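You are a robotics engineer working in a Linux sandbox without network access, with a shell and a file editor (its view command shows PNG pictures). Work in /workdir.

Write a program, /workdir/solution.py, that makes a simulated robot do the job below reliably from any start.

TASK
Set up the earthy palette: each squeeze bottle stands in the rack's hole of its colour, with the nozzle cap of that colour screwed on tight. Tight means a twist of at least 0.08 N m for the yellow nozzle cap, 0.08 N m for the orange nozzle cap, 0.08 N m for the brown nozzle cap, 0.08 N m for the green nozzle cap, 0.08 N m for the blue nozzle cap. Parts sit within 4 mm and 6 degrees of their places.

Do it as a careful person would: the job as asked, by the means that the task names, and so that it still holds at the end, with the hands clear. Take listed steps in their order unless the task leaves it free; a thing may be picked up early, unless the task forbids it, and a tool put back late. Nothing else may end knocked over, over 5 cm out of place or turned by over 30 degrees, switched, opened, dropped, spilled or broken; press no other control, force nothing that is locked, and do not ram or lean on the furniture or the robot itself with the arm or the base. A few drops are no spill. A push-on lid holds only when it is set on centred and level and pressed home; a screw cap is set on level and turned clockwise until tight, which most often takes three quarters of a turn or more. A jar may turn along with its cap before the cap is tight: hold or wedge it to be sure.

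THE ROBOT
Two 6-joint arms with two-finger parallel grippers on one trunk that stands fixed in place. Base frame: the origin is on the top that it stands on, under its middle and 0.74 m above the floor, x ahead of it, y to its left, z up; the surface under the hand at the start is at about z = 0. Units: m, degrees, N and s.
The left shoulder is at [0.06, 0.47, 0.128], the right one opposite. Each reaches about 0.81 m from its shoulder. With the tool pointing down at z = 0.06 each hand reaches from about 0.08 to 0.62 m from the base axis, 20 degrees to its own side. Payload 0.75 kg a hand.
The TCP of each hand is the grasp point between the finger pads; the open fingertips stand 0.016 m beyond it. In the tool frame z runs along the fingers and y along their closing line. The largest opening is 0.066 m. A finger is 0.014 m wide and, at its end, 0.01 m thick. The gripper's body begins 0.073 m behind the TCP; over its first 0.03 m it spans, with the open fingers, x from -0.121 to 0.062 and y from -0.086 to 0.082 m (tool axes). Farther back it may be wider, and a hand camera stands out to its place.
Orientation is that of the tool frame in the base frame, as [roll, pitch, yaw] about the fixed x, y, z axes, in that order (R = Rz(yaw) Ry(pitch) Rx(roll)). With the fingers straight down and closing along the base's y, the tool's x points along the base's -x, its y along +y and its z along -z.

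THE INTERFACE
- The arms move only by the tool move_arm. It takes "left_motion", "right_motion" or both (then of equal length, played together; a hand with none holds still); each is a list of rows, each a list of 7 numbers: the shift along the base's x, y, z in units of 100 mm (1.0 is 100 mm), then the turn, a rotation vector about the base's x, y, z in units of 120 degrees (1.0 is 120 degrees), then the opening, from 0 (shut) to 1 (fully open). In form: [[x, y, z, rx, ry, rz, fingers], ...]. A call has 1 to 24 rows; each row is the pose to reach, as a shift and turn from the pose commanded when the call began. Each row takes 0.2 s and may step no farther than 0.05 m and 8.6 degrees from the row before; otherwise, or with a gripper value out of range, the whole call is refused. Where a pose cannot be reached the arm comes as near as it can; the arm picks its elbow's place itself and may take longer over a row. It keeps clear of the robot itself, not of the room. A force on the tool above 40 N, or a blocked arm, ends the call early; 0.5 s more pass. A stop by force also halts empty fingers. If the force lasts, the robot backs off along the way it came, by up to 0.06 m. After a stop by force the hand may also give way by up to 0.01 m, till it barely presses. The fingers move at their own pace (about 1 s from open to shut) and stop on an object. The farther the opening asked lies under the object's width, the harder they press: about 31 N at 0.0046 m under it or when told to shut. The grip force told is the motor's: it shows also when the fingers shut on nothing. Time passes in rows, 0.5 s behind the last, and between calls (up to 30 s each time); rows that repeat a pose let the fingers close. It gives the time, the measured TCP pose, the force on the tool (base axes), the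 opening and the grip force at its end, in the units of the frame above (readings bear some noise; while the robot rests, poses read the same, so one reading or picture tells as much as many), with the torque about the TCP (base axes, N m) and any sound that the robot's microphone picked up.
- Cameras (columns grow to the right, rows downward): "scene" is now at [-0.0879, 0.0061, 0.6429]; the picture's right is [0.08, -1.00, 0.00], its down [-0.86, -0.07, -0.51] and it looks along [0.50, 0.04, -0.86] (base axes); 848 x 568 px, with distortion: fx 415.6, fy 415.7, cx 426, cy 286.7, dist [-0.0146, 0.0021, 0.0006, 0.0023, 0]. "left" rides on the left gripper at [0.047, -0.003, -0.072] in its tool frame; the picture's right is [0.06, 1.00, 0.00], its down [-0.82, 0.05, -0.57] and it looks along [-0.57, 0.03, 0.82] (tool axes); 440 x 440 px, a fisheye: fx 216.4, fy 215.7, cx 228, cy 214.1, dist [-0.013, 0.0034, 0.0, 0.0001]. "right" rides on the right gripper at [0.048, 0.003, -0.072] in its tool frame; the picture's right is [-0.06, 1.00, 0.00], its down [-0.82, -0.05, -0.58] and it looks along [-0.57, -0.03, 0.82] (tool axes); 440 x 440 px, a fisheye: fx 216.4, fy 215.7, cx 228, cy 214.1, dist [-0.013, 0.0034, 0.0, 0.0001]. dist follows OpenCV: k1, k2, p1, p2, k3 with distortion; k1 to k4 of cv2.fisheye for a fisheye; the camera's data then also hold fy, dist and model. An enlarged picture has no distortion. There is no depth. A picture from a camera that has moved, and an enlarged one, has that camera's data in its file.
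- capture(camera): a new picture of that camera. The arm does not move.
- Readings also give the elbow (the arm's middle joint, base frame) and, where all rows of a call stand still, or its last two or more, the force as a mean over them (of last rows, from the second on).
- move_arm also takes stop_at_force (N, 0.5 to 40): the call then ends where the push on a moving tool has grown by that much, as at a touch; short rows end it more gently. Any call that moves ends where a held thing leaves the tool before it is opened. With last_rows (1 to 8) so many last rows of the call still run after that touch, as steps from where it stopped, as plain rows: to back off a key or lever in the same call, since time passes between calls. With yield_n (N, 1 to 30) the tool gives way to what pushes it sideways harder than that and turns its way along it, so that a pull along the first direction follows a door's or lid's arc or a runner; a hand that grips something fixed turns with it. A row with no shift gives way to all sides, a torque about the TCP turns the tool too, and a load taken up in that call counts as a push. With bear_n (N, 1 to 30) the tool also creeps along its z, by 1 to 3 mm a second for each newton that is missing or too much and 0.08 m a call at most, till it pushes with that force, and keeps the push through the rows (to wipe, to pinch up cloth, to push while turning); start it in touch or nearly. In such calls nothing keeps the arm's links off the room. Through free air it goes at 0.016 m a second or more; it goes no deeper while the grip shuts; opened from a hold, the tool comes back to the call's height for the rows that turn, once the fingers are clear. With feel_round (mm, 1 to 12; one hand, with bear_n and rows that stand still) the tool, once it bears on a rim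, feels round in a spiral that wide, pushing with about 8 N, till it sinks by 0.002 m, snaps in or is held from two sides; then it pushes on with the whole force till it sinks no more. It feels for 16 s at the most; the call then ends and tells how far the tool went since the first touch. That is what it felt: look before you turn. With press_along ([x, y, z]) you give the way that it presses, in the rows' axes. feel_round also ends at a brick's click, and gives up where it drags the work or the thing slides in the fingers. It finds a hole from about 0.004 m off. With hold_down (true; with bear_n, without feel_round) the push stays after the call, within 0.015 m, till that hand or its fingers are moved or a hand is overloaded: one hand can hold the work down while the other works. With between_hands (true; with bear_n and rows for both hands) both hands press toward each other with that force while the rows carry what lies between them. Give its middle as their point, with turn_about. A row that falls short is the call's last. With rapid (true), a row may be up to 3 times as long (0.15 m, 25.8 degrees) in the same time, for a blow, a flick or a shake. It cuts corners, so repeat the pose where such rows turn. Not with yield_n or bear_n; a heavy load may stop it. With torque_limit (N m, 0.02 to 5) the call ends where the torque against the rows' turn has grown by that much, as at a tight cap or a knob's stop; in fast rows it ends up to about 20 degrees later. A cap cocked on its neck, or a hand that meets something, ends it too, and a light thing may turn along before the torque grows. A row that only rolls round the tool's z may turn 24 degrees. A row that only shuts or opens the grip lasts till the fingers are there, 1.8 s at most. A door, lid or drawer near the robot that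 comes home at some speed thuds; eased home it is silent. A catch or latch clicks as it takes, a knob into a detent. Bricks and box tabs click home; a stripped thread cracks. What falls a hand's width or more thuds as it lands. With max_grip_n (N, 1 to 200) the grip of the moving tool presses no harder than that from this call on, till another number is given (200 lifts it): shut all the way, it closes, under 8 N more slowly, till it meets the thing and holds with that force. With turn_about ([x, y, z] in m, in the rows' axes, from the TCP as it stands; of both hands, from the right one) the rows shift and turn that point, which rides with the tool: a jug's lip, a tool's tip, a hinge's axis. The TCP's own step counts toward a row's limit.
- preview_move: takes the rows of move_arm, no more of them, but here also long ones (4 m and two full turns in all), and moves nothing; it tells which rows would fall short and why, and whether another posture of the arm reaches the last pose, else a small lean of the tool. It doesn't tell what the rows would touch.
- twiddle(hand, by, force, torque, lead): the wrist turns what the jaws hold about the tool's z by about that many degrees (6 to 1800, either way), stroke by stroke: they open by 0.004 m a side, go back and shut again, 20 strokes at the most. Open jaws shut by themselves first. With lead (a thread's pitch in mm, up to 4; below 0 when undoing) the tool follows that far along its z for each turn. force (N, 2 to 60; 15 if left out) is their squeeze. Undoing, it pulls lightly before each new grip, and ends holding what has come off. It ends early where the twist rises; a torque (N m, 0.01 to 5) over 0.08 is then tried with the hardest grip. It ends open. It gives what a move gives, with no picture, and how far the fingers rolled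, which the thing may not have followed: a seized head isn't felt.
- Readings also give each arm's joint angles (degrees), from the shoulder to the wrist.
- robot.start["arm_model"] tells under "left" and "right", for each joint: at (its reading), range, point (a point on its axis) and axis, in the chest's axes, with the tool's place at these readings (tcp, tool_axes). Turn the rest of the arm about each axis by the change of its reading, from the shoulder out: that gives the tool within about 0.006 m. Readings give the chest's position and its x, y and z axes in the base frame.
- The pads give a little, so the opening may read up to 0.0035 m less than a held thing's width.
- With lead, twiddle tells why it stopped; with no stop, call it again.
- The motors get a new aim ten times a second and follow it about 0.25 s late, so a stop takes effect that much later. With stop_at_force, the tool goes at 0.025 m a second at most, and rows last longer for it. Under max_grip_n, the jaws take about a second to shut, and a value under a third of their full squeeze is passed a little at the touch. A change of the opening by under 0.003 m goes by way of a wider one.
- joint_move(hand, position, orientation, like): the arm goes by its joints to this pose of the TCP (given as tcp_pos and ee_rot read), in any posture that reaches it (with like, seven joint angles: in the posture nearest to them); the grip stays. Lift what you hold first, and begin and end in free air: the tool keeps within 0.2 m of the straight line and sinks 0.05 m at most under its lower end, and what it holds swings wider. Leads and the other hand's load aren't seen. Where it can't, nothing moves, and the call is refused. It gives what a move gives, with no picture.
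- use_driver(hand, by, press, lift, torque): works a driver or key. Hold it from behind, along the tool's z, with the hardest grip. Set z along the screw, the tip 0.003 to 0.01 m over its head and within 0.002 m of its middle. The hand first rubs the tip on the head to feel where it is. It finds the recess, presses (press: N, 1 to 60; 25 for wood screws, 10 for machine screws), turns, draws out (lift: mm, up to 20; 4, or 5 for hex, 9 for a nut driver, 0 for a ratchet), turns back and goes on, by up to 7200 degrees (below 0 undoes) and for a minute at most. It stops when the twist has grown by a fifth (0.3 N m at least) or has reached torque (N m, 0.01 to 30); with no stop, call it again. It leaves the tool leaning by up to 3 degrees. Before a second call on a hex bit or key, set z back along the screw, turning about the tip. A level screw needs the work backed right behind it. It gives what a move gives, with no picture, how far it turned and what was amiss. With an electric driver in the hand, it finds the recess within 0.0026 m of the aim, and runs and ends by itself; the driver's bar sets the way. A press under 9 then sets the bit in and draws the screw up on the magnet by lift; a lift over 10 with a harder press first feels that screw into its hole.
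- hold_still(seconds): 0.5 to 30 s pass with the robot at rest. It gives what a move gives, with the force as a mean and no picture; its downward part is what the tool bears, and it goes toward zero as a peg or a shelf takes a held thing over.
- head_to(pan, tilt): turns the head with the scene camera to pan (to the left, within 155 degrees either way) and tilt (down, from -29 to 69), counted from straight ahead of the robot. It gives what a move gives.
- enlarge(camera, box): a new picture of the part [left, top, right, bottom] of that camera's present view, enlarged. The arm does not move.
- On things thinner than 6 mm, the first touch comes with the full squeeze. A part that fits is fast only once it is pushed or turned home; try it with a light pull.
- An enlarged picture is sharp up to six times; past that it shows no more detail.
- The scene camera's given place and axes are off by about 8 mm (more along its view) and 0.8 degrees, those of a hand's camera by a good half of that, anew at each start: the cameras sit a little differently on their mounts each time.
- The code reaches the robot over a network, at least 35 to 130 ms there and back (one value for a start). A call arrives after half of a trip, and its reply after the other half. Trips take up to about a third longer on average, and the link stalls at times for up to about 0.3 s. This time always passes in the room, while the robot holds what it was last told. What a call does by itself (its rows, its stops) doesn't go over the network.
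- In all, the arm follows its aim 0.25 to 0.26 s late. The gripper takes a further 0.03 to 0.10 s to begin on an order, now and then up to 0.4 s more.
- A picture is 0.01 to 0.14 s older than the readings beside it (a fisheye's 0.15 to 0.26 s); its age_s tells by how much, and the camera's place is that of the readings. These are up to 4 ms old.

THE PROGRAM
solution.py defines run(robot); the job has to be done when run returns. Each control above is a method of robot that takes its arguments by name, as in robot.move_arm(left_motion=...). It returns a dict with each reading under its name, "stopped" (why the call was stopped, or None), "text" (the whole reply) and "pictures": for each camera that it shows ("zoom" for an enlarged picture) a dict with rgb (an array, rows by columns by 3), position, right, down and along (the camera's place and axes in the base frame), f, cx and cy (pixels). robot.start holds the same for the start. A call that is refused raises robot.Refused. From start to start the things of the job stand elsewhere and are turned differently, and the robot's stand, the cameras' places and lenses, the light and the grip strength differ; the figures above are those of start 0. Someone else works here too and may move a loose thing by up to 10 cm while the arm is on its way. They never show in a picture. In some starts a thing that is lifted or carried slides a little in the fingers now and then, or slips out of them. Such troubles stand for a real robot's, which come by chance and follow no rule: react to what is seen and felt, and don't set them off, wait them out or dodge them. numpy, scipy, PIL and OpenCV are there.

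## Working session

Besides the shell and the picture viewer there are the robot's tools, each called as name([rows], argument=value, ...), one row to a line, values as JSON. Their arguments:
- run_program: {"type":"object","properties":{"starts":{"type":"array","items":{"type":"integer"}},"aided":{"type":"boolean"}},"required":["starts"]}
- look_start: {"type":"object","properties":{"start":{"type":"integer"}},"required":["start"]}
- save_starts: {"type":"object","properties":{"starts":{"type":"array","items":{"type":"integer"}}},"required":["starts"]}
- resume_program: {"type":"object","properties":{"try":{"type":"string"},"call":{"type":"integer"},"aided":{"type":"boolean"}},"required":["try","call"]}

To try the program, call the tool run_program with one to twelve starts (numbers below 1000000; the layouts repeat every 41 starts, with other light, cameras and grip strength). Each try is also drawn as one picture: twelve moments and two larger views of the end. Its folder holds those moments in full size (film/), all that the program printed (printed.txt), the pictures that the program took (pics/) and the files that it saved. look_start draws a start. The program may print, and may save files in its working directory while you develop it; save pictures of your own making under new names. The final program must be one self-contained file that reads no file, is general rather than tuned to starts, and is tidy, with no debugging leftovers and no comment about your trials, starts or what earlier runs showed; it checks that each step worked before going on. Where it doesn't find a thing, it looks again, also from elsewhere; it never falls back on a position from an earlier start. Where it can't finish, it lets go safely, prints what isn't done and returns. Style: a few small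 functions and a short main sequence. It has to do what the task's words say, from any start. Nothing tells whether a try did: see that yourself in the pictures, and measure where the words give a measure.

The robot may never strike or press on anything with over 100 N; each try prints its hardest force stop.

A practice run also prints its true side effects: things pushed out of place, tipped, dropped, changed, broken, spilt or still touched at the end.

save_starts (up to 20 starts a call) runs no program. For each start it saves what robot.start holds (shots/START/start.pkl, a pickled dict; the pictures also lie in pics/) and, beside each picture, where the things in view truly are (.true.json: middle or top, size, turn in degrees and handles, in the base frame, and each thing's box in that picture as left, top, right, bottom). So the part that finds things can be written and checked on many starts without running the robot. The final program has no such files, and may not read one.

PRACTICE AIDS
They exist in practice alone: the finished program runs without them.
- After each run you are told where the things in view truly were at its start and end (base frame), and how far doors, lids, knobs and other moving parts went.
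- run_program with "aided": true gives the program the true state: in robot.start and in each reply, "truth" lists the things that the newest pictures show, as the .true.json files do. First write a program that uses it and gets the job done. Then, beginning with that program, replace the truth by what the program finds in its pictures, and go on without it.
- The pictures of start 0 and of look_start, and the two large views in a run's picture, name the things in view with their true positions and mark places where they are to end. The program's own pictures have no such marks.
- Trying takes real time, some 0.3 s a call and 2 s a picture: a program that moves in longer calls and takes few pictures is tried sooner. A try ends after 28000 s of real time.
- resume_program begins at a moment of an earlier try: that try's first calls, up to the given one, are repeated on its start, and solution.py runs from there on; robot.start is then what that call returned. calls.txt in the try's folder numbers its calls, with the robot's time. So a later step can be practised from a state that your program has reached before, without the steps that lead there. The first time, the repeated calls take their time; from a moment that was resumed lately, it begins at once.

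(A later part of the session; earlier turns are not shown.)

```bash
cd /workdir/dev; cat p1.py p2.py p3.py
```

```text
"""Set up the earthy palette: every bottle into its hole, then every cap screwed on tight.

Lengths are in metres, angles in degrees. A pose is a 4x4 matrix in the base frame; most
functions take stacks of them. A bottle's or cap's pose has its origin at the foot, z along the axis.
"""
import time
from collections import namedtuple
from functools import cached_property
from itertools import cycle

import cv2
import numpy as np
from numpy.linalg import inv, norm
from scipy.optimize import least_squares, linear_sum_assignment
from scipy.spatial.distance import cdist
from scipy.spatial.transform import Rotation

X, Y, Z = range(3)
UP = np.array([0.0, 0.0, 1.0])

COLOURS = ("yellow", "orange", "brown", "green", "blue")

# profile: corners as (height, radius); bore: the rim of the opening; painted: how many corners bear the colour;
# pinch: the height at which it is held; overlap: how far it slips into or over its place; rests: the leans at which it stays put.
Shape = namedtuple("Shape", "name profile bore painted radius length pinch overlap rests")
BOTTLE = Shape("bottle", ((0, 0.017), (0.0025, 0.0199), (0.0733, 0.0199), (0.0869, 0.0102), (0.1021, 0.0102)),
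               (0.1021, 0.0085), 4, 0.02, 0.102, 0.056, 0.026, (0, 90))
CAP = Shape("cap", ((0, 0.0142), (0.016, 0.0142), (0.017, 0.0126), (0.017, 0.007), (0.0455, 0.0018)),
            (0, 0.011), 5, 0.014, 0.046, 0.012, 0.008, (0, 90, 113))
Thing = namedtuple("Thing", "colour shape")

BOARD = np.array([0.74, 0.31, 0.014])
RACK = np.array([0.33, 0.082, 0.034])
LEAFLET, LEAFLET_LEAN = np.array([0.42, 0.3]), 28
HOLES_X, HOLE_Y, HOLE_RADIUS = 0.064 * np.arange(-2, 3), 0.007, 0.0207
LABEL, LABEL_Y = np.array([0.046, 0.018]), -0.029


class Setback(Exception):
    """A step did not work out; the scene has to be looked at anew."""


# ---------------------------------------------------------------- geometry

def shift(x=0.0, y=0.0, z=0.0):
    offset = np.stack(np.broadcast_arrays(x, y, z), -1)
    pose = np.zeros(offset.shape[:-1] + (4, 4)) + np.eye(4)
    pose[..., :3, 3] = offset
    return pose


def turn(axis, angle):
    i, j, angle = (axis + 1) % 3, (axis + 2) % 3, np.radians(angle)
    pose = np.zeros(angle.shape + (4, 4)) + np.eye(4)
    pose[..., i, i] = pose[..., j, j] = np.cos(angle)
    pose[..., j, i], pose[..., i, j] = np.sin(angle), -np.sin(angle)
    return pose


def nudge(step):
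    """The pose made of a shift and a rotation vector."""
    pose = shift(*step[:3])
    pose[:3, :3] = Rotation.from_rotvec(step[3:], degrees=True).as_matrix()
    return pose


def step_between(start, end):
    """Shift and rotation vector, in base axes, that lead from one pose to another."""
    rotation = Rotation.from_matrix(end[..., :3, :3] @ start[..., :3, :3].swapaxes(-1, -2))
    return np.concatenate([place(end) - place(start), rotation.as_rotvec(degrees=True)], -1)


def place(pose):
    return pose[..., :3, 3]


def carry(pose, points):
    return points @ pose[..., :3, :3].swapaxes(-1, -2) + pose[..., None, :3, 3]


def unit(vectors):
    return vectors / (norm(vectors, axis=-1, keepdims=True) + 1e-12)


def heading(vector):
    return np.degrees(np.arctan2(vector[..., 1], vector[..., 0]))


def tilt_of(pose):
    return np.degrees(np.arccos(np.clip(pose[..., 2, 2], -1, 1)))


def lean_of(pose, yaw):
    """How far a pose's z axis leans towards a heading."""
    axis = (turn(Z, -yaw) @ pose)[..., :3, 2]
    return np.degrees(np.arctan2(axis[..., 0], axis[..., 2]))


def grid(*ranges):
    """Every combination of the values, as one flat array for each range."""
    return [values.ravel() for values in np.meshgrid(*ranges, indexing="ij")]


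# ---------------------------------------------------------------- kinematics

SIDES = {"left": 1, "right": -1}
UPPER_ARM, FOREARM, HAND, PINCH, REACH = np.array([0.06, 0.0, 0.3]), 0.3, 0.1997, 0.008, 0.596
# Joints: waist, shoulder, elbow, forearm roll, wrist pitch, wrist twist.
LIMITS = np.array([[-130, -70, 31, -140, 15, -168], [130, 65, 170, 140, 120, 168]])
FRICTION = np.array([0.13, 1.0, 0.42, 0.16, 0.22, 0.17])  # how far each joint trails its command


def shoulder_of(side):
    return np.array([0.06, 0.47 * SIDES[side], 0.128])


def links(side, joints):
    """Poses of the upper arm, the forearm and the tool."""
    waist, shoulder, elbow, roll, pitch, twist = np.moveaxis(joints, -1, 0)
    upper = shift(*shoulder_of(side)) @ turn(Z, waist) @ turn(Y, shoulder)
    fore = upper @ shift(*UPPER_ARM) @ turn(Y, elbow - 90)
    wrist = fore @ shift(FOREARM) @ turn(X, roll) @ turn(Y, pitch) @ turn(X, twist)
    return upper, fore, wrist @ turn(Y, 90) @ shift(z=HAND)


def tool_at(side, joints):
    return links(side, joints)[2]


def joints_for(side, tool):
    """Joint angles for a tool pose; NaN where it is out of reach."""
    wrist = place(tool @ shift(z=-HAND)) - shoulder_of(side)
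    reach, upper, kink = norm(wrist, axis=-1), norm(UPPER_ARM), np.arctan2(UPPER_ARM[0], UPPER_ARM[2])
    with np.errstate(invalid="ignore"):
        opening = np.arccos((upper ** 2 + reach ** 2 - FOREARM ** 2) / (2 * upper * reach))
        shoulder = np.degrees(np.arccos(wrist[..., 2] / reach) - opening - kink)
        elbow = np.degrees(np.arccos((reach ** 2 - upper ** 2 - FOREARM ** 2) / (2 * upper * FOREARM)) + kink)
        rest = turn(Y, 90 - shoulder - elbow) @ turn(Z, -heading(wrist)) @ tool @ turn(Y, -90)
        hand = np.degrees([np.arctan2(rest[..., 1, 0], -rest[..., 2, 0]), np.arccos(rest[..., 0, 0]),
                           np.arctan2(rest[..., 0, 1], rest[..., 0, 2])])
    return np.stack([heading(wrist), shoulder, elbow, *hand], -1)


def allowed(joints):
    return ((joints >= LIMITS[0]) & (joints <= LIMITS[1])).all(-1)


def within_reach(side, tool):
    """The pose leaned about the TCP, if need be, until the arm reaches it."""
    out, back = place(tool) - shoulder_of(side), -tool[..., :3, 2]
    far, axis = norm(out, axis=-1), unit(np.cross(out, back))
    least, given = np.arccos(np.clip([(REACH ** 2 - far ** 2 - HAND ** 2) / (2 * far * HAND), (unit(out) * back).sum(-1)], -1, 1))
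    lean = Rotation.from_rotvec((axis * np.maximum(least - given, 0)[..., None]).reshape(-1, 3)).as_matrix()
    leaned = tool.copy()
    leaned[..., :3, :3] = lean.reshape(far.shape + (3, 3)) @ tool[..., :3, :3]
    return leaned


def hand_pose(point, yaw, tilt=0.0):
    """The tool pinching at a point with its closing line level, leaning about that line."""
    return shift(*np.moveaxis(point, -1, 0)) @ turn(Z, yaw) @ turn(Y, np.add(tilt, 180)) @ shift(z=-PINCH)


def hand_balls(width):
    """The hand as balls (x, y, z, radius) in the tool frame."""
    balls = [(-0.088, 0, -0.113, 0.038), (-0.05, 0, -0.125, 0.025), (0.05, 0, -0.081, 0.018),
             (0, 0, -0.145, 0.04), (0, 0, -0.2, 0.045)]
    balls += [(x, y, -0.092, 0.026) for x in (-0.018, 0.012) for y in np.linspace(-0.064, 0.064, 5)]
    for z, half, radius in ((14, 7, 2), (9, 9, 3), (2, 12, 4.5), (-8, 15, 7), (-22, 20, 10), (-40, 26, 13), (-58, 30, 14)):
        balls += [(x * (half - radius) / 1000, y * (width / 2 + radius / 1000), z / 1000, radius / 1000)
                  for x in (-1, 1) for y in (-1, 1)]
    return np.array(balls)


def thing_balls(shape):
    heights = np.arange(0.7 * shape.radius, shape.length, 0.009)
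    return np.c_[np.outer(heights, UP), np.interp(heights, *np.transpose(shape.profile))]


def moved_balls(pose, balls):
    centres = carry(pose, balls[:, :3])
    return np.concatenate([centres, np.broadcast_to(balls[:, 3:], centres.shape[:-1] + (1,))], -1)


FINGERS = slice(15, None)
UPPER_BALLS = np.array([(0, 0, z, 0.04) for z in (0.18, 0.24, 0.3)] + [(*UPPER_ARM, 0.06)])
FORE_BALLS = np.array([(x, 0, 0, 0.05) for x in np.arange(0.05, FOREARM, 0.05)])


def arm_balls(side, joints, hand):
    return np.concatenate([moved_balls(*pair) for pair in zip(links(side, joints), (UPPER_BALLS, FORE_BALLS, hand))], -2)


# ---------------------------------------------------------------- pictures and edges

# Log ratios (red to green, green to blue), against grey: the five COLOURS, then grey things and wood.
TINTS = (((0.19, 0.7), (0.22, 1.0), (0.27, 1.4)), ((0.52, 0.5), (0.62, 0.75), (0.72, 1.15)),
         ((0.22, 0.08), (0.33, 0.22), (0.38, 0.42)), ((-0.2, 0.4), (-0.42, 0.62)), ((-0.12, -0.3), (-0.33, -0.52)),
         ((0, 0), (0.05, 0.1)), ((0.13, 0.28), (0.17, 0.4)))
GREY, WOOD = 5, 6


def tint_gaps(rgb, grey):
    """How far colours lie from each entry of TINTS."""
    tones = np.log(rgb * grey.mean() / grey + 6)
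    warm, sallow = tones[..., 0] - tones[..., 1], tones[..., 1] - tones[..., 2]
    return np.array([np.min([4 * (warm - u) ** 2 + (sallow - v) ** 2 for u, v in tints], 0) for tints in TINTS])


class View:
    """A picture together with the pose and lens of its camera."""

    def __init__(self, picture, grey=(1, 1, 1)):
        self.rgb, self.grey = np.asarray(picture["rgb"], np.float32), np.float32(grey)
        self.tones, self.light = np.log(self.rgb + 10), (self.rgb / 255) ** 2.2  # blur is even only in the light itself
        self.pose = shift(*picture["position"])
        self.pose[:3, :3] = Rotation.from_matrix(np.array([picture[k] for k in ("right", "down", "along")]).T).as_matrix()
        self.focal = np.array([picture["f"], picture.get("fy", picture["f"])])
        self.centre = np.array([picture["cx"], picture["cy"]])
        self.size = np.array(self.rgb.shape[1::-1])
        self.fisheye, self.lens = picture.get("model") == "fisheye", picture.get("dist", np.zeros(4))
        self.given, self.reading = self.pose, None
        self.in_front = self.blockers = np.zeros((0, 4))  # balls that hide what is behind them

    def project(self, points, pose=None):
        local = carry(inv(self.pose if pose is None else pose), points)
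        flat = local[..., :2] / np.maximum(local[..., 2:], 1e-3)
        square = (flat ** 2).sum(-1, keepdims=True)
        if self.fisheye:
            angle = np.arctan(np.sqrt(square))
            flat = unit(flat) * angle * np.polyval([*self.lens[::-1], 1], angle ** 2)
        else:
            skew = np.array([self.lens[3], self.lens[2]])
            flat = flat * (np.polyval([self.lens[1], self.lens[0], 1], square) + 2 * (flat @ skew)[..., None]) + square * skew
        return flat * self.focal + self.centre

    @cached_property
    def paints(self):
        """For each pixel, the index in TINTS of the nearest colour."""
        return tint_gaps(cv2.GaussianBlur(self.rgb, None, 0.6), self.grey).argmin(0).astype(np.uint8)

    def shows(self, index):
        return (self.paints == index).astype(np.float32)

    def erase(self, points):
        """Take no notice of the colours within the hull of some points."""
        points = points[unit(points - place(self.pose)) @ self.pose[:3, 2] > 0.3]
        if len(points):
            cv2.fillConvexPoly(self.paints, cv2.convexHull(np.int32(self.project(points).round())), len(TINTS))

    def block(self, balls):
        """Reckon with these balls besides those that are always in front."""
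        self.blockers = np.vstack([self.in_front, balls])

    def sees(self, points):
        """Whether points lie in the picture and behind none of the blocking balls."""
        pixels, rays, balls = self.project(points), points - place(self.pose), self.blockers[:, :3] - place(self.pose)
        along = np.clip(unit(rays) @ balls.T, 0, norm(rays, axis=1)[:, None])
        hidden = norm(along[..., None] * unit(rays)[:, None] - balls, axis=-1) < self.blockers[:, 3] + 0.003
        lit = not self.fisheye or norm(pixels - self.centre, axis=1) < 0.48 * self.size[0]
        return ((pixels > 4) & (pixels < self.size - 5)).all(1) & ~hidden.any(1) & lit


def sample(image, pixels):
    """Image values at a 2-D array of pixel positions."""
    return cv2.remap(image, pixels.astype(np.float32), None, cv2.INTER_LINEAR, borderMode=cv2.BORDER_REPLICATE)


def find_edges(view, image, outline, reach):
    """The strongest edge across each outline point: its pixel, its normal and whether there is one."""
    pixels = view.project(outline[:, :3])
    along = unit(view.project(outline[:, :3] + 1e-4 * outline[:, 3:]) - pixels)
    across, steps = along[:, ::-1] * [1, -1], np.arange(-reach - 1.5, reach + 1.6, 0.5)
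    lines = pixels[:, None] + steps[:, None] * across[:, None]
    profile = sum(sample(image, lines + side * along[:, None]) for side in (-1, 0, 1)) / 3
    slope, steps = norm((profile[:, 4:] - profile[:, :-4]) / (profile.mean(1, keepdims=True) + 0.008), axis=-1), steps[2:-2]
    best = np.clip((slope * np.exp(-0.5 * (steps / reach) ** 2)).argmax(1), 1, len(steps) - 2)
    before, peak, after = (slope[np.arange(len(best)), best + k] for k in (-1, 0, 1))
    offset = steps[best] + 0.5 * np.clip((before - after) / (2 * (before - 2 * peak + after) - 1e-6), -1, 1)
    return pixels + offset[:, None] * across, across, (peak > 0.17) & (peak >= before) & (peak >= after)


Fit = namedtuple("Fit", "pose share weight")


def moved_outline(pose, outline):
    return np.c_[carry(pose, outline[:, :3]), outline[:, 3:] @ pose[:3, :3].T]


def fit_outline(view, outline, pose, spread, reaches, axes=None, image=None):
    """Move a pose until its outline lies on the picture's edges, searching ever fewer pixels to each side.

    The outline holds points and tangents in the thing's own frame, or is a function of the eye's place that gives them.
    spread is how far the pose may be off, along and about the axes. The fit's share is the part of the outline
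    that is matched; its weight is the inverse of the doubt that is left.
    """
    axes = pose if axes is None else axes
    start, step = inv(axes) @ pose, np.zeros(6)
    for reach in reaches:
        shown = outline(place(inv(pose) @ view.pose)) if callable(outline) else outline
        shown = shown[view.sees(carry(pose, shown[:, :3]))]
        if len(shown) < 20:
            return Fit(pose, 0.0, np.zeros((6, 6)))
        pixels, normals, found = find_edges(view, view.light if image is None else image, moved_outline(pose, shown), reach)

        def misses(trial):
            return ((view.project(carry(axes @ nudge(trial * spread) @ start, shown[:, :3])) - pixels) * normals).sum(1)[found]

        scale = max(reach / 4, 0.5)
        result = least_squares(lambda trial: np.r_[np.arcsinh(3 * misses(trial) / scale) / 3, trial], step, max_nfev=15)
        step, pose = result.x, axes @ nudge(result.x * spread) @ start
    return Fit(pose, (np.abs(misses(step)) < reach / 2).sum() / len(shown), np.linalg.qr(result.jac)[1] / spread)


def rectangle(width, depth, x=0.0, y=0.0, pitch=0.008):
    """Points and tangents round a rectangle."""
    rows = [(x + t, y + side * depth / 2, 0, 1, 0, 0) for side in (-1, 1) for t in np.arange(pitch / 2, width, pitch) - width / 2]
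    rows += [(x + side * width / 2, y + t, 0, 0, 1, 0) for side in (-1, 1) for t in np.arange(pitch / 2, depth, pitch) - depth / 2]
    return np.array(rows)


def circle(radius, x=0.0, y=0.0, z=0.0, count=24):
    angle = np.arange(count) * 2 * np.pi / count
    cos, sin = np.cos(angle), np.sin(angle)
    return np.c_[x + radius * cos, y + radius * sin, z + 0 * cos, -sin, cos, 0 * cos]


RACK_OUTLINE = np.vstack([rectangle(*RACK[:2])] + [circle(HOLE_RADIUS, x, HOLE_Y) for x in HOLES_X]
                         + [rectangle(*LABEL, x, LABEL_Y, 0.006) for x in HOLES_X])
BOARD_OUTLINE = rectangle(*BOARD[:2], pitch=0.01)
LEAFLET_OUTLINE = rectangle(*LEAFLET, y=LEAFLET[1] / 2)


def flatten(view, image, plane, half, cell):
    """The image as it lies on a plane, in a square about the plane's origin."""
    ticks = cell * np.arange(-round(half / cell), round(half / cell) + 1)
    x, y = np.meshgrid(ticks, ticks)
    return sample(image, view.project(carry(plane, np.stack([x, y, 0 * x], -1))))


def edge_field(image):
    """The direction of the edges at each pixel, as cosine and sine of twice its angle; zero where there are none."""
    down, right = np.gradient(cv2.GaussianBlur(image, None, 0.7), axis=(0, 1))
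    doubled = ((right + 1j * down) ** 2).sum(-1) / ((right ** 2 + down ** 2).sum(-1) + 0.004)
    return cv2.GaussianBlur(np.dstack([doubled.real, doubled.imag]).astype(np.float32), None, 0.8)


def search_plane(view, outline, plane, reach, yaws, cell=0.003):
    """The pose within a plane at which a flat outline lies best along the picture's edges."""
    half = round(norm(outline[:, :2], axis=1).max() / cell) + 1
    field = edge_field(flatten(view, view.tones, plane, reach + half * cell, cell))
    results = []
    for yaw in yaws:
        spots = np.round(carry(turn(Z, yaw), outline[:, :3]) / cell).astype(int) + half
        angles = 2 * np.radians(heading(outline[:, 3:]) + yaw + 90)
        template = np.zeros((2 * half + 1, 2 * half + 1, 2), np.float32)
        template[spots[:, 1], spots[:, 0]] = np.c_[np.cos(angles), np.sin(angles)]
        scores = cv2.matchTemplate(field, template, cv2.TM_CCORR)
        _, score, _, spot = cv2.minMaxLoc(scores)
        results.append((score, yaw, *((np.array(spot) - len(scores) // 2) * cell)))
    _, yaw, x, y = max(results)
    return plane @ shift(x, y) @ turn(Z, yaw)


FREE = np.array([0.02, 0.02, 0.02, 4, 4, 4])
FLAT = np.array([0.02, 0.02, 1e-5, 1e-3, 1e-3, 4])


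# ---------------------------------------------------------------- bottles and caps in pictures

def round_outline(shape, eye):
    """The rims and flanks of a bottle or cap that show as edges from a point of view."""
    heights, radii = np.transpose([(0, 0), *shape.profile, (shape.profile[-1][0], 0)])
    rise, flare = np.diff(heights), np.diff(radii)
    rows = [circle(shape.bore[1], z=shape.bore[0], count=40)] if abs(eye[2] - shape.bore[0]) > 0.4 * norm(eye[:2]) else []
    for corner in range(1, len(radii) - 1):
        rim = circle(radii[corner], z=heights[corner], count=int(4000 * radii[corner]))
        below, above = (rise[face] * (unit(rim[:, :2]) @ eye[:2] - radii[face]) > flare[face] * (eye[2] - heights[face])
                        for face in (corner - 1, corner))
        rows.append(rim[(below != above) | (below & (corner == shape.painted < len(shape.profile)))])
    for face in np.flatnonzero(rise):
        cos = (radii[face] + flare[face] / rise[face] * (eye[2] - heights[face])) / norm(eye[:2])
        for angle in np.radians(heading(eye)) + np.arccos(cos) * np.array([-1, 1]) if abs(cos) < 1 else ():
            start = np.array([radii[face] * np.cos(angle), radii[face] * np.sin(angle), heights[face]])
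            line = np.array([flare[face] * np.cos(angle), flare[face] * np.sin(angle), rise[face]])
            parts = np.linspace(0, 1, int(norm(np.cross(line, unit(eye - start))) / 0.0015) + 2)[1:-1, None]
            rows.append(np.c_[start + parts * line, unit(line) + 0 * parts])
    rows = np.vstack(rows)
    rays = rows[:, None, :3] + np.arange(0.002, 0.1, 0.002)[:, None] * unit(eye - rows[:, None, :3])
    inside = norm(rays[..., :2], axis=-1) < np.interp(rays[..., 2], heights[1:-1], radii[1:-1], 0, 0) - 0.0002
    return rows[~inside.any(1)]


def resting(shape, point, yaw, lean):
    """The pose of a thing that leans towards a heading and touches the level of a point with its middle above it."""
    heights, radii = np.transpose(shape.profile)
    angle = np.radians(lean)[..., None]
    height = (radii * np.abs(np.sin(angle)) - (heights - shape.length / 2) * np.cos(angle)).max(-1)
    return shift(*np.moveaxis(point, -1, 0)) @ shift(z=height) @ turn(Z, yaw) @ turn(Y, lean) @ shift(z=-shape.length / 2)


def middle_of(shape, pose):
    return place(pose @ shift(z=shape.length / 2))


def silhouette(shape, rings, tilt, size):
    """What to expect at each pixel: the colour, no background (less so on faces seen at a glance, which mirror), edges."""
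    mask, (rise, flare) = np.zeros((size, size, 3), np.float32), np.diff(shape.profile, axis=0).T
    facing = np.maximum(np.cos(np.arctan2(rise, -flare) - np.radians(tilt)), 0.4)
    for face in range(len(rise))[::1 if tilt < 90 else -1]:
        weights = (1, 1, -0.7 * facing[face] ** 2) if face + 1 < shape.painted else (0, 1, 0)
        cv2.fillConvexPoly(mask, cv2.convexHull(np.vstack(rings[face:face + 2])), weights, shift=4)
    if tilt < 35:
        cv2.fillConvexPoly(mask, rings[-1], (1, 1, 0), shift=4)
    return np.dstack([mask[..., 0], mask[..., 2], edge_field(mask[..., :2])])


def match_colour(view, thing, poses, reach, cell=0.001):
    """Slide the silhouette of each pose across the line of sight to where it suits the picture best.

    Gives, best first, (merit, share of the silhouette that has the colour, pose moved there).
    """
    shape, middle = thing.shape, middle_of(thing.shape, poses[0])
    ray = place(view.pose) - middle
    plane = shift(*middle) @ turn(Z, heading(ray)) @ turn(Y, np.degrees(np.arccos(unit(ray)[2])))
    rims = np.array([circle(radius, z=height)[:, :3] for height, radius in (*shape.profile, shape.bore)])
    rims = carry((inv(plane) @ poses)[:, None], rims)
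    rims = rims[..., :2] / np.maximum(1 - rims[..., 2:] / norm(ray), 0.3) / cell
    half, results = int(np.abs(rims).max()) + 3, []
    colour, background, tones = (flatten(view, image, plane, reach + half * cell, cell) for image in
                                 (view.shows(COLOURS.index(thing.colour)), view.shows(GREY) + view.shows(WOOD), view.tones))
    flat = np.dstack([colour, background, edge_field(tones)])
    for pose, rings in zip(poses, np.int32((rims + half) * 16)):
        template = silhouette(shape, rings, tilt_of(inv(plane) @ pose), 2 * half + 1)
        _, merit, _, (x, y) = cv2.minMaxLoc(cv2.matchTemplate(flat, template, cv2.TM_CCORR))
        share = (flat[y:y + len(template), x:x + len(template)] * template)[..., :2].sum() / template[..., 0].sum()
        results.append((merit, share, shift(*plane[:3, :2] @ (np.array([x, y]) + half - len(flat) // 2) * cell) @ pose))
    return sorted(results, key=lambda result: -result[0])


def fit_thing(view, thing, pose, spread, axes=np.eye(4)):
    """Refine the pose of a bottle or cap on its edges; spread is given along and about the axes, at its middle."""
    middle = middle_of(thing.shape, pose)
    millimetre = norm(view.project(middle + np.eye(3) / 1000) - view.project(middle[None])) / np.sqrt(2)
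    paint = cv2.GaussianBlur(view.shows(COLOURS.index(thing.colour)), None, 0.8)
    axes = shift(*(middle - place(axes))) @ axes
    for image, reaches in ((np.dstack([view.light, paint + 0.1]), (3, 2)), (view.light, (1.2, 0.8))):
        fit = fit_outline(view, lambda eye: round_outline(thing.shape, eye), pose, np.array(spread),
                          [max(reach * millimetre, 2) for reach in reaches], axes, image)
        pose = fit.pose
    return fit


def slid_to_height(shape, pose, eye, height):
    """The pose moved along the line of sight until its middle is at a height."""
    ray = middle_of(shape, pose) - eye
    return shift(*(ray * ((height - eye[2]) / ray[2] - 1))) @ pose
```

```bash
cd /workdir/dev; cat p4.py p5.py
```

```text
# ---------------------------------------------------------------- cameras and arms

class Camera:
    """A camera whose true pose differs from the given one by errors that calibration finds."""

    def __init__(self, robot, name):
        self.robot, self.name, self.grey = robot, name, np.ones(3)
        self.errors = np.zeros(len(self.DOUBT))

    def develop(self, picture):
        view = View(picture, self.grey)
        view.pose = self.true_pose(view)
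        return view

    def look(self):
        """A picture taken at rest."""
        time.sleep(0.3)
        self.view = self.develop(self.robot.capture(camera=self.name)["pictures"][self.name])
        return self.view


class Head(Camera):
    DOUBT = np.array([0.008, 0.008, 0.012, 0.8, 0.8, 0.8])

    def __init__(self, robot):
        super().__init__(robot, "scene")
        self.pans = cycle((0, 8, -8))

    def aim_anew(self):
        self.robot.head_to(pan=next(self.pans), tilt=60)

    def true_pose(self, view):
        pivot = shift(*place(view.given))
        return pivot @ nudge(self.errors) @ inv(pivot) @ view.given

    def close_up(self, point, radius=0.1):
        """An enlarged picture of what lies round a point of the last one."""
        view = self.view
        half = view.size * np.clip(radius * view.focal[1] / norm(point - place(view.pose)) / view.size[1], 1 / 12, 0.4)
        centre = np.clip(view.project(point[None])[0], half, view.size - half)
        box = np.r_[centre - half, centre + half].astype(int).tolist()
        return self.develop(self.robot.enlarge(camera=self.name, box=box)["pictures"]["zoom"])


ROW_LIMITS = np.array([0.05, 8.6])
WIDEST = 0.066
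STIFFNESS = np.array([4.6, 4.0])  # of shoulder and elbow, N m for each degree


def parked(side):
    return joints_for(side, hand_pose(np.array([0.38, 0.42 * SIDES[side], 0.26]), -9 * SIDES[side]))


def spaced(points, lengths, steps):
    """Points along a polyline at the given distances from its start."""
    distances = np.r_[0, np.cumsum(lengths + 1e-9)]
    return np.stack([np.interp(steps, distances, column) for column in points.T], -1)


def filled(route, pitch):
    """A route of joint angles with steps of no more than a pitch."""
    lengths = np.abs(np.diff(route, axis=0)).max(1)
    return spaced(route, lengths, np.linspace(0, lengths.sum(), int(lengths.sum() / pitch) + 8))


class Arm(Camera):
    """One arm with its camera: what is commanded, where it truly is, and what it holds."""

    DOUBT = np.repeat([2, 2, 0.004, 0.5], 3)  # the joints' zeros, then the camera's mount

    def __init__(self, robot, side):
        super().__init__(robot, side)
        self.side, self.opening, self.held, self.hold = side, WIDEST, None, None
        self.note(robot.start)
        self.lens = inv(self.tool) @ View(robot.start["pictures"][side]).pose
        self.anchor()

    def note(self, reply):
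        tool = shift(*reply[self.side + "_tcp_pos"])
        tool[:3, :3] = Rotation.from_euler("xyz", reply[self.side + "_ee_rot"], degrees=True).as_matrix()
        self.reading, self.width = joints_for(self.side, tool), reply[self.side + "_grip_width"]
        self.twist = np.dot(reply[self.side + "_ft_torque"], -tool[:3, 2])

    @property
    def joints(self):
        return self.reading + self.errors[:6]

    @property
    def tool(self):
        return tool_at(self.side, self.joints)

    def develop(self, picture):
        view = View(picture, self.grey)
        view.reading = self.reading
        view.in_front = view.blockers = moved_balls(self.tool, hand_balls(self.width)[FINGERS])
        view.pose = self.true_pose(view)
        return view

    def true_pose(self, view):
        tool, read = tool_at(self.side, view.reading + self.errors[:6]), tool_at(self.side, view.reading)
        return tool @ nudge(self.errors[6:]) @ inv(read) @ view.given

    def anchor(self):
        """Command the parking pose absolutely, so that later relative commands are known exactly."""
        self.command = parked(self.side) - self.errors[:6]
        tool = tool_at(self.side, self.command)
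        angles = Rotation.from_matrix(tool[:3, :3]).as_euler("xyz", degrees=True)
        self.note(self.robot.joint_move(hand=self.side, position=place(tool).tolist(), orientation=angles.tolist()))
        self.sag = self.command - self.reading

    def send(self, commands):
        """Play joint commands, one to a row."""
        for part in np.array_split(commands, -(-len(commands) // 24)):
            steps = step_between(tool_at(self.side, self.command), tool_at(self.side, part))
            rows = np.c_[steps * np.repeat([10, 1 / 120], 3), np.full(len(part), self.opening / WIDEST)]
            reply = self.robot.move_arm(**{self.side + "_motion": rows.tolist()})
            self.note(reply)
            self.command = part[-1]
            if reply["stopped"] or "out of reach" in reply["text"]:
                self.command = self.reading + (0 if reply["stopped"] else self.sag)
                raise Setback(f"the {self.side} arm was stopped: {reply['stopped'] or 'out of reach'}")

    def follow(self, waypoints, speed, learning):
        """Move through true joint angles at a share of the top speed, leading each joint by its sag and friction.

        What is missed at the end is put down to sag by the share `learning`, which must be 0 in contact.
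        """
        route = filled(np.vstack([self.joints, waypoints]), 0.5) - self.errors[:6]
        lag, commands = np.clip(self.command - self.reading - self.sag, -FRICTION, FRICTION), [self.command]
        for previous, joints in zip(route, route[1:]):
            lag = np.clip(lag + (joints - previous) / 0.15 * FRICTION, -FRICTION, FRICTION)
            commands.append(joints + self.sag + lag)
        self.glide(np.array(commands), speed)
        self.sag += learning * np.clip(route[-1] - self.reading, -1.5, 1.5)

    def glide(self, commands, speed):
        """Play a path of joint commands at an even pace, easing into its end."""
        tools = tool_at(self.side, commands)
        lengths = (norm(step_between(tools[:-1], tools[1:]).reshape(-1, 2, 3), axis=-1) / ROW_LIMITS).max(1)
        paces = np.cumsum([1] * int(lengths.sum() / speed + 0.7) + [0.4])
        self.send(spaced(commands, lengths, lengths.sum() * paces / paces[-1]))

    def line(self, tool, speed=0.35, learning=0.5):
        """Move the tool straight to a pose, as far as the arm's reach lets it."""
        start = self.tool
        step = step_between(start, tool)
        tools = [shift(*place(start)) @ nudge(step * part) @ shift(*-place(start)) @ start for part in np.linspace(0.2, 1, 5)]
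        route = joints_for(self.side, within_reach(self.side, np.array(tools)))
        if not np.all(np.abs(np.diff(np.vstack([self.joints, route]), axis=0)) < 40):
            raise Setback(f"the {self.side} arm cannot move straight to its goal")
        self.follow(route, speed, learning)

    def settle(self, tool, tolerance):
        """Move the tool to a pose in free air and correct it until it is within a tolerance."""
        for _ in range(4):
            self.line(tool)
            miss = norm(place(tool) - place(self.tool))
            if miss < tolerance:
                break
        if miss > tolerance + 0.003:
            raise Setback(f"something is in the way of the {self.side} hand")

    def spin(self, angle):
        """Turn the wrist's twist joint alone."""
        self.send(self.command + np.outer(np.linspace(0, angle, int(abs(angle) / 22) + 2)[1:], np.eye(6)[5]))

    def press(self, force):
        """Bear straight down on what the tool rests on, loading shoulder and elbow so that it does not push sideways."""
        _, fore, tool = links(self.side, self.joints)
        levers = norm((place(tool) - [shoulder_of(self.side), place(fore)])[:, :2], axis=1)
        command = self.reading + self.sag
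        command[1:3] += force * levers / STIFFNESS + [FRICTION[1] * (force > 0), 0]
        self.glide(np.array([self.command, command]), 0.3)

    def grip(self, opening):
        self.opening = opening
        self.send(self.command[None])


# ---------------------------------------------------------------- the workplace

THINGS = [Thing(colour, shape) for shape in (BOTTLE, CAP) for colour in COLOURS]
THREAD, FULL_THREAD = 0.006, 720  # how far a cap screws down, and over what angle
MAST_BALLS = np.array([(0, 0, 0, 0.055)] + [(-0.2 * z, 0, z, 0.04) for z in np.arange(0.04, 0.6, 0.04)])
BASE_BALLS = np.array([(0, 0, -0.09, 0.07), (0, 0, 0, 0.045)])  # from the shoulder
KEEP_OUT = np.array([(0.025, 0, -0.132), (0.089, 0.114, 0.1)])  # middle and half size of where an arm refuses to take its fingers


def slab(top, size):
    """A box, as the pose of its middle and its half size, from the pose of its top face."""
    return top @ shift(z=-size[2] / 2), np.divide(size, 2)


def corners(box):
    return carry(box[0], np.transpose(grid(*np.outer(box[1], (-1, 1)))))


def box_gap(box, points):
    """Distance of points from a box; negative inside."""
    beyond = np.abs(carry(inv(box[0]), points)) - box[1]
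    return norm(np.maximum(beyond, 0), axis=-1) + np.minimum(beyond.max(-1), 0)


class Cell:
    """The robot and what it knows of its workplace."""

    def __init__(self, robot):
        self.head, self.arms = Head(robot), [Arm(robot, side) for side in SIDES]
        self.rack = self.holes = self.board = self.leaflet = None
        self.table = None  # its least and greatest x and y
        self.loose, self.placed, self.tight = {}, set(), set()
        self.sweeps, self.mishaps = 0, np.zeros((0, 6))  # postures in which something went wrong

    def goal(self, thing):
        height = 0 if thing.shape is BOTTLE else BOTTLE.length - CAP.overlap - THREAD * (thing in self.tight)
        return self.rack @ shift(self.holes[thing.colour], HOLE_Y, height - BOTTLE.overlap)

    def things(self):
        return self.loose | {thing: self.goal(thing) for thing in self.placed}

    def held(self):
        return [arm.held for arm in self.arms if arm.held]

    def missing(self):
        return [thing for thing in THINGS if thing not in (*self.loose, *self.placed, *self.held())]

    def forget(self, thing):
        self.loose.pop(thing, None)
        self.placed.discard(thing)
        self.tight.discard(thing)

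    def board_gap(self, points):
        """Distance from the board's edge as seen from above; negative over the board."""
        return box_gap((self.board, BOARD / 2 + UP), points)

    def floor_at(self, points):
        return BOARD[2] * (self.board_gap(points) < 0)

    def robot_balls(self, without=None):
        balls = [MAST_BALLS] + [moved_balls(shift(*shoulder_of(side)), BASE_BALLS) for side in SIDES]
        return np.vstack(balls + [arm_balls(arm.side, arm.joints, hand_balls(arm.width)) for arm in self.arms if arm is not without])

    def thing_balls(self, without=None):
        balls = [moved_balls(pose, thing_balls(thing.shape)) for thing, pose in self.things().items() if thing != without]
        return np.vstack(balls + [np.zeros((0, 4))])

    def boxes(self):
        """Table and board (lowered, as fingers must come close to them), rack, leaflet and walls."""
        (_, right), (back, _) = self.table
        boxes = [slab(shift(z=-0.008), (4, 4, 1)), slab(self.board @ shift(z=-0.008), BOARD), slab(self.rack, RACK),
                 slab(self.leaflet @ shift(y=LEAFLET[1] / 2, z=0.005), (*(LEAFLET + 0.02), 0.06)),
                 slab(shift(back + 0.5, 0, 2), (1, 4, 4)), slab(shift(0, right - 0.5, 2), (4, 1, 4))]
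        return boxes if self.things() else boxes + [slab(shift(0.4, 0, 0.13), (0.8, 1.2, 0.13))]


def find_rack(view, guess, reach, yaws, spread):
    """The best fit of the rack near a guess; its row of holes also matches when shifted by one."""
    start = search_plane(view, RACK_OUTLINE, guess, reach, yaws)
    fits = [fit_outline(view, RACK_OUTLINE, start @ shift(x), spread, (6, 4, 2, 1.5)) for x in HOLES_X[np.abs(HOLES_X) < reach]]
    return max(fits, key=lambda fit: fit.share)


def tone_of(view, plane, size):
    """The colour in which a picture shows most of a rectangle."""
    x, y = grid(*np.linspace(-0.47, 0.47, 40) * np.array(size)[:2, None])
    points = carry(plane, np.c_[x, y, 0 * x])
    return np.median(sample(view.rgb, view.project(points[view.sees(points)])[None])[0], 0)


def read_labels(cell, view):
    """The place of each colour's hole along the rack."""
    tones = np.array([tone_of(view, cell.rack @ shift(x, LABEL_Y), LABEL - 0.006) for x in HOLES_X])
    return dict(zip(COLOURS, HOLES_X[linear_sum_assignment(tint_gaps(tones, cell.head.grey)[:len(COLOURS)])[1]]))


def find_furniture(cell):
    """Find the grey board, the leaflet behind it and the edges of the table."""
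    view = cell.head.look()
    board = search_plane(view, BOARD_OUTLINE, shift(0.3, 0, BOARD[2]) @ turn(Z, -90), 0.15, range(-8, 9))
    cell.board = fit_outline(view, BOARD_OUTLINE, board, FLAT, (3, 2)).pose
    cell.head.grey = view.grey = tone_of(view, cell.board, BOARD)
    plane = cell.board @ shift(y=BOARD[1] / 2 + 0.025, z=-BOARD[2]) @ turn(X, 90 - LEAFLET_LEAN)
    leaflet = search_plane(view, LEAFLET_OUTLINE, plane, 0.17, range(-2, 3))
    ray = place(leaflet) - place(view.pose)
    cell.leaflet = shift(*(-ray * leaflet[2, 3] / ray[2])) @ leaflet
    ticks, wood = 0.005 * np.arange(-180, 181), flatten(view, view.shows(WOOD), np.eye(4), 0.9, 0.005)
    along, across = wood[np.abs(ticks) < 0.5].mean(0), wood[:, (ticks > 0.15) & (ticks < 0.55)].mean(1)
    back, right, left = (edge[(edge > start) & (share < 0.15)].min(initial=0.8) - 0.005
                         for edge, share, start in ((ticks, along, 0.55), (-ticks, across, 0.52), (ticks, across, 0.52)))
    cell.table = np.array([[-0.05, -right], [back, left]])


# ---------------------------------------------------------------- calibration

def adjust(cell, sightings):
    """Fit the errors of cameras and joints, and the rack's place, to all sightings of it; gives their misfits."""
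    cameras, rack = [cell.head, *cell.arms], cell.rack
    doubts = [camera.DOUBT for camera in cameras] + [FLAT]

    def misses(values):
        *errors, step = np.split(values * np.concatenate(doubts), np.cumsum([len(doubt) for doubt in doubts[:-1]]))
        for camera, error in zip(cameras, errors):
            camera.errors = error
        cell.rack = rack @ nudge(step)
        gaps = np.array([inv(fit.pose) @ view.pose @ inv(camera.true_pose(view)) @ cell.rack for camera, view, fit in sightings])
        gaps = np.array([fit.weight for _, _, fit in sightings]) @ step_between(np.eye(4), gaps)[..., None]
        return np.r_[gaps.ravel() / 3, values]

    start = np.concatenate([camera.errors / camera.DOUBT for camera in cameras] + [np.zeros(6)])
    return norm(misses(least_squares(misses, start, max_nfev=8).x)[:-len(start)].reshape(-1, 6), axis=1)


def viewpoints(cell, arm, count):
    """Postures from which the hand's camera looks down on the rack: the best first, then as unlike as can be."""
    x, y, z, yaw, tilt = grid(*np.linspace(-0.2, 0.2, 5) * [[1], [1]], (0.13, 0.18), np.arange(0, 360, 30), (-30, 0, 30))
    tools = hand_pose(place(cell.rack) + np.c_[x, y, z], yaw, tilt)
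    seen, joints = carry(inv(tools @ arm.lens), corners(slab(cell.rack, RACK))), joints_for(arm.side, tools)
    merit = unit(seen)[..., 2].mean(1) + unit(place(tools @ arm.lens) - place(cell.rack))[:, 2] / 2
    usable = allowed(joints)
    usable[usable] = clearance(cell, arm, joints[usable], hand_balls(WIDEST)) > 0.015
    joints = joints[usable][np.argsort(-merit[usable])[:50]]
    spots, chosen = joints * [1, 1, 1, 0.7, 0.7, 0.3], [0]
    while len(chosen) < count:
        chosen.append(cdist(spots, spots[chosen]).min(1).argmax())
    return joints[chosen]


def sight(cell, sightings, camera, view, guess):
    """Add a picture of the rack to the calibration, if it agrees with those before."""
    fit = fit_outline(view, RACK_OUTLINE, guess, FREE, (10, 6, 4, 2, 1.5))
    if fit.share > 0.45 and adjust(cell, sightings + [(camera, view, fit)]).max() < 6:
        sightings.append((camera, view, fit))
        return True
    if not sightings:
        raise Setback("the rack is not to be seen")
    adjust(cell, sightings)
    return False


def calibrate_hand(cell, sightings, arm):
    """Take the hand's camera round the rack."""
    tones = []
    for joints in viewpoints(cell, arm, 10):
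        travel(cell, arm, joints)
        view = arm.look()
        if sight(cell, sightings, arm, view, cell.rack if tones else find_rack(view, cell.rack, 0.035, range(-8, 9, 2), FREE).pose):
            tones.append(tone_of(view, cell.board, BOARD))
        if len(tones) == 6:
            break
    park(cell, arm)
    if len(tones) < 4:
        raise Setback(f"the {arm.side} hand's pictures of the rack do not agree")
    arm.grey = np.median(tones, 0)


def calibrate(cell):
    """Learn how cameras and joints truly sit, from pictures of the rack."""
    for camera in (cell.head, *cell.arms):
        camera.errors = 0 * camera.DOUBT
    cell.head.aim_anew()
    rack = find_rack(cell.head.look(), shift(0.3, 0, BOARD[2] + RACK[2]), 0.3, np.arange(0, 360, 2.5), FREE).pose
    cell.rack, sightings = shift(*place(rack)[:2], BOARD[2] + RACK[2]) @ turn(Z, heading(rack[:3, 0])), []
    close_up = cell.head.close_up(place(rack), 0.19)
    sight(cell, sightings, cell.head, close_up, rack)
    find_furniture(cell)
    for arm in cell.arms:
        calibrate_hand(cell, sightings, arm)
    find_furniture(cell)
    close_up.pose = cell.head.true_pose(close_up)
    cell.holes = read_labels(cell, close_up)
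```

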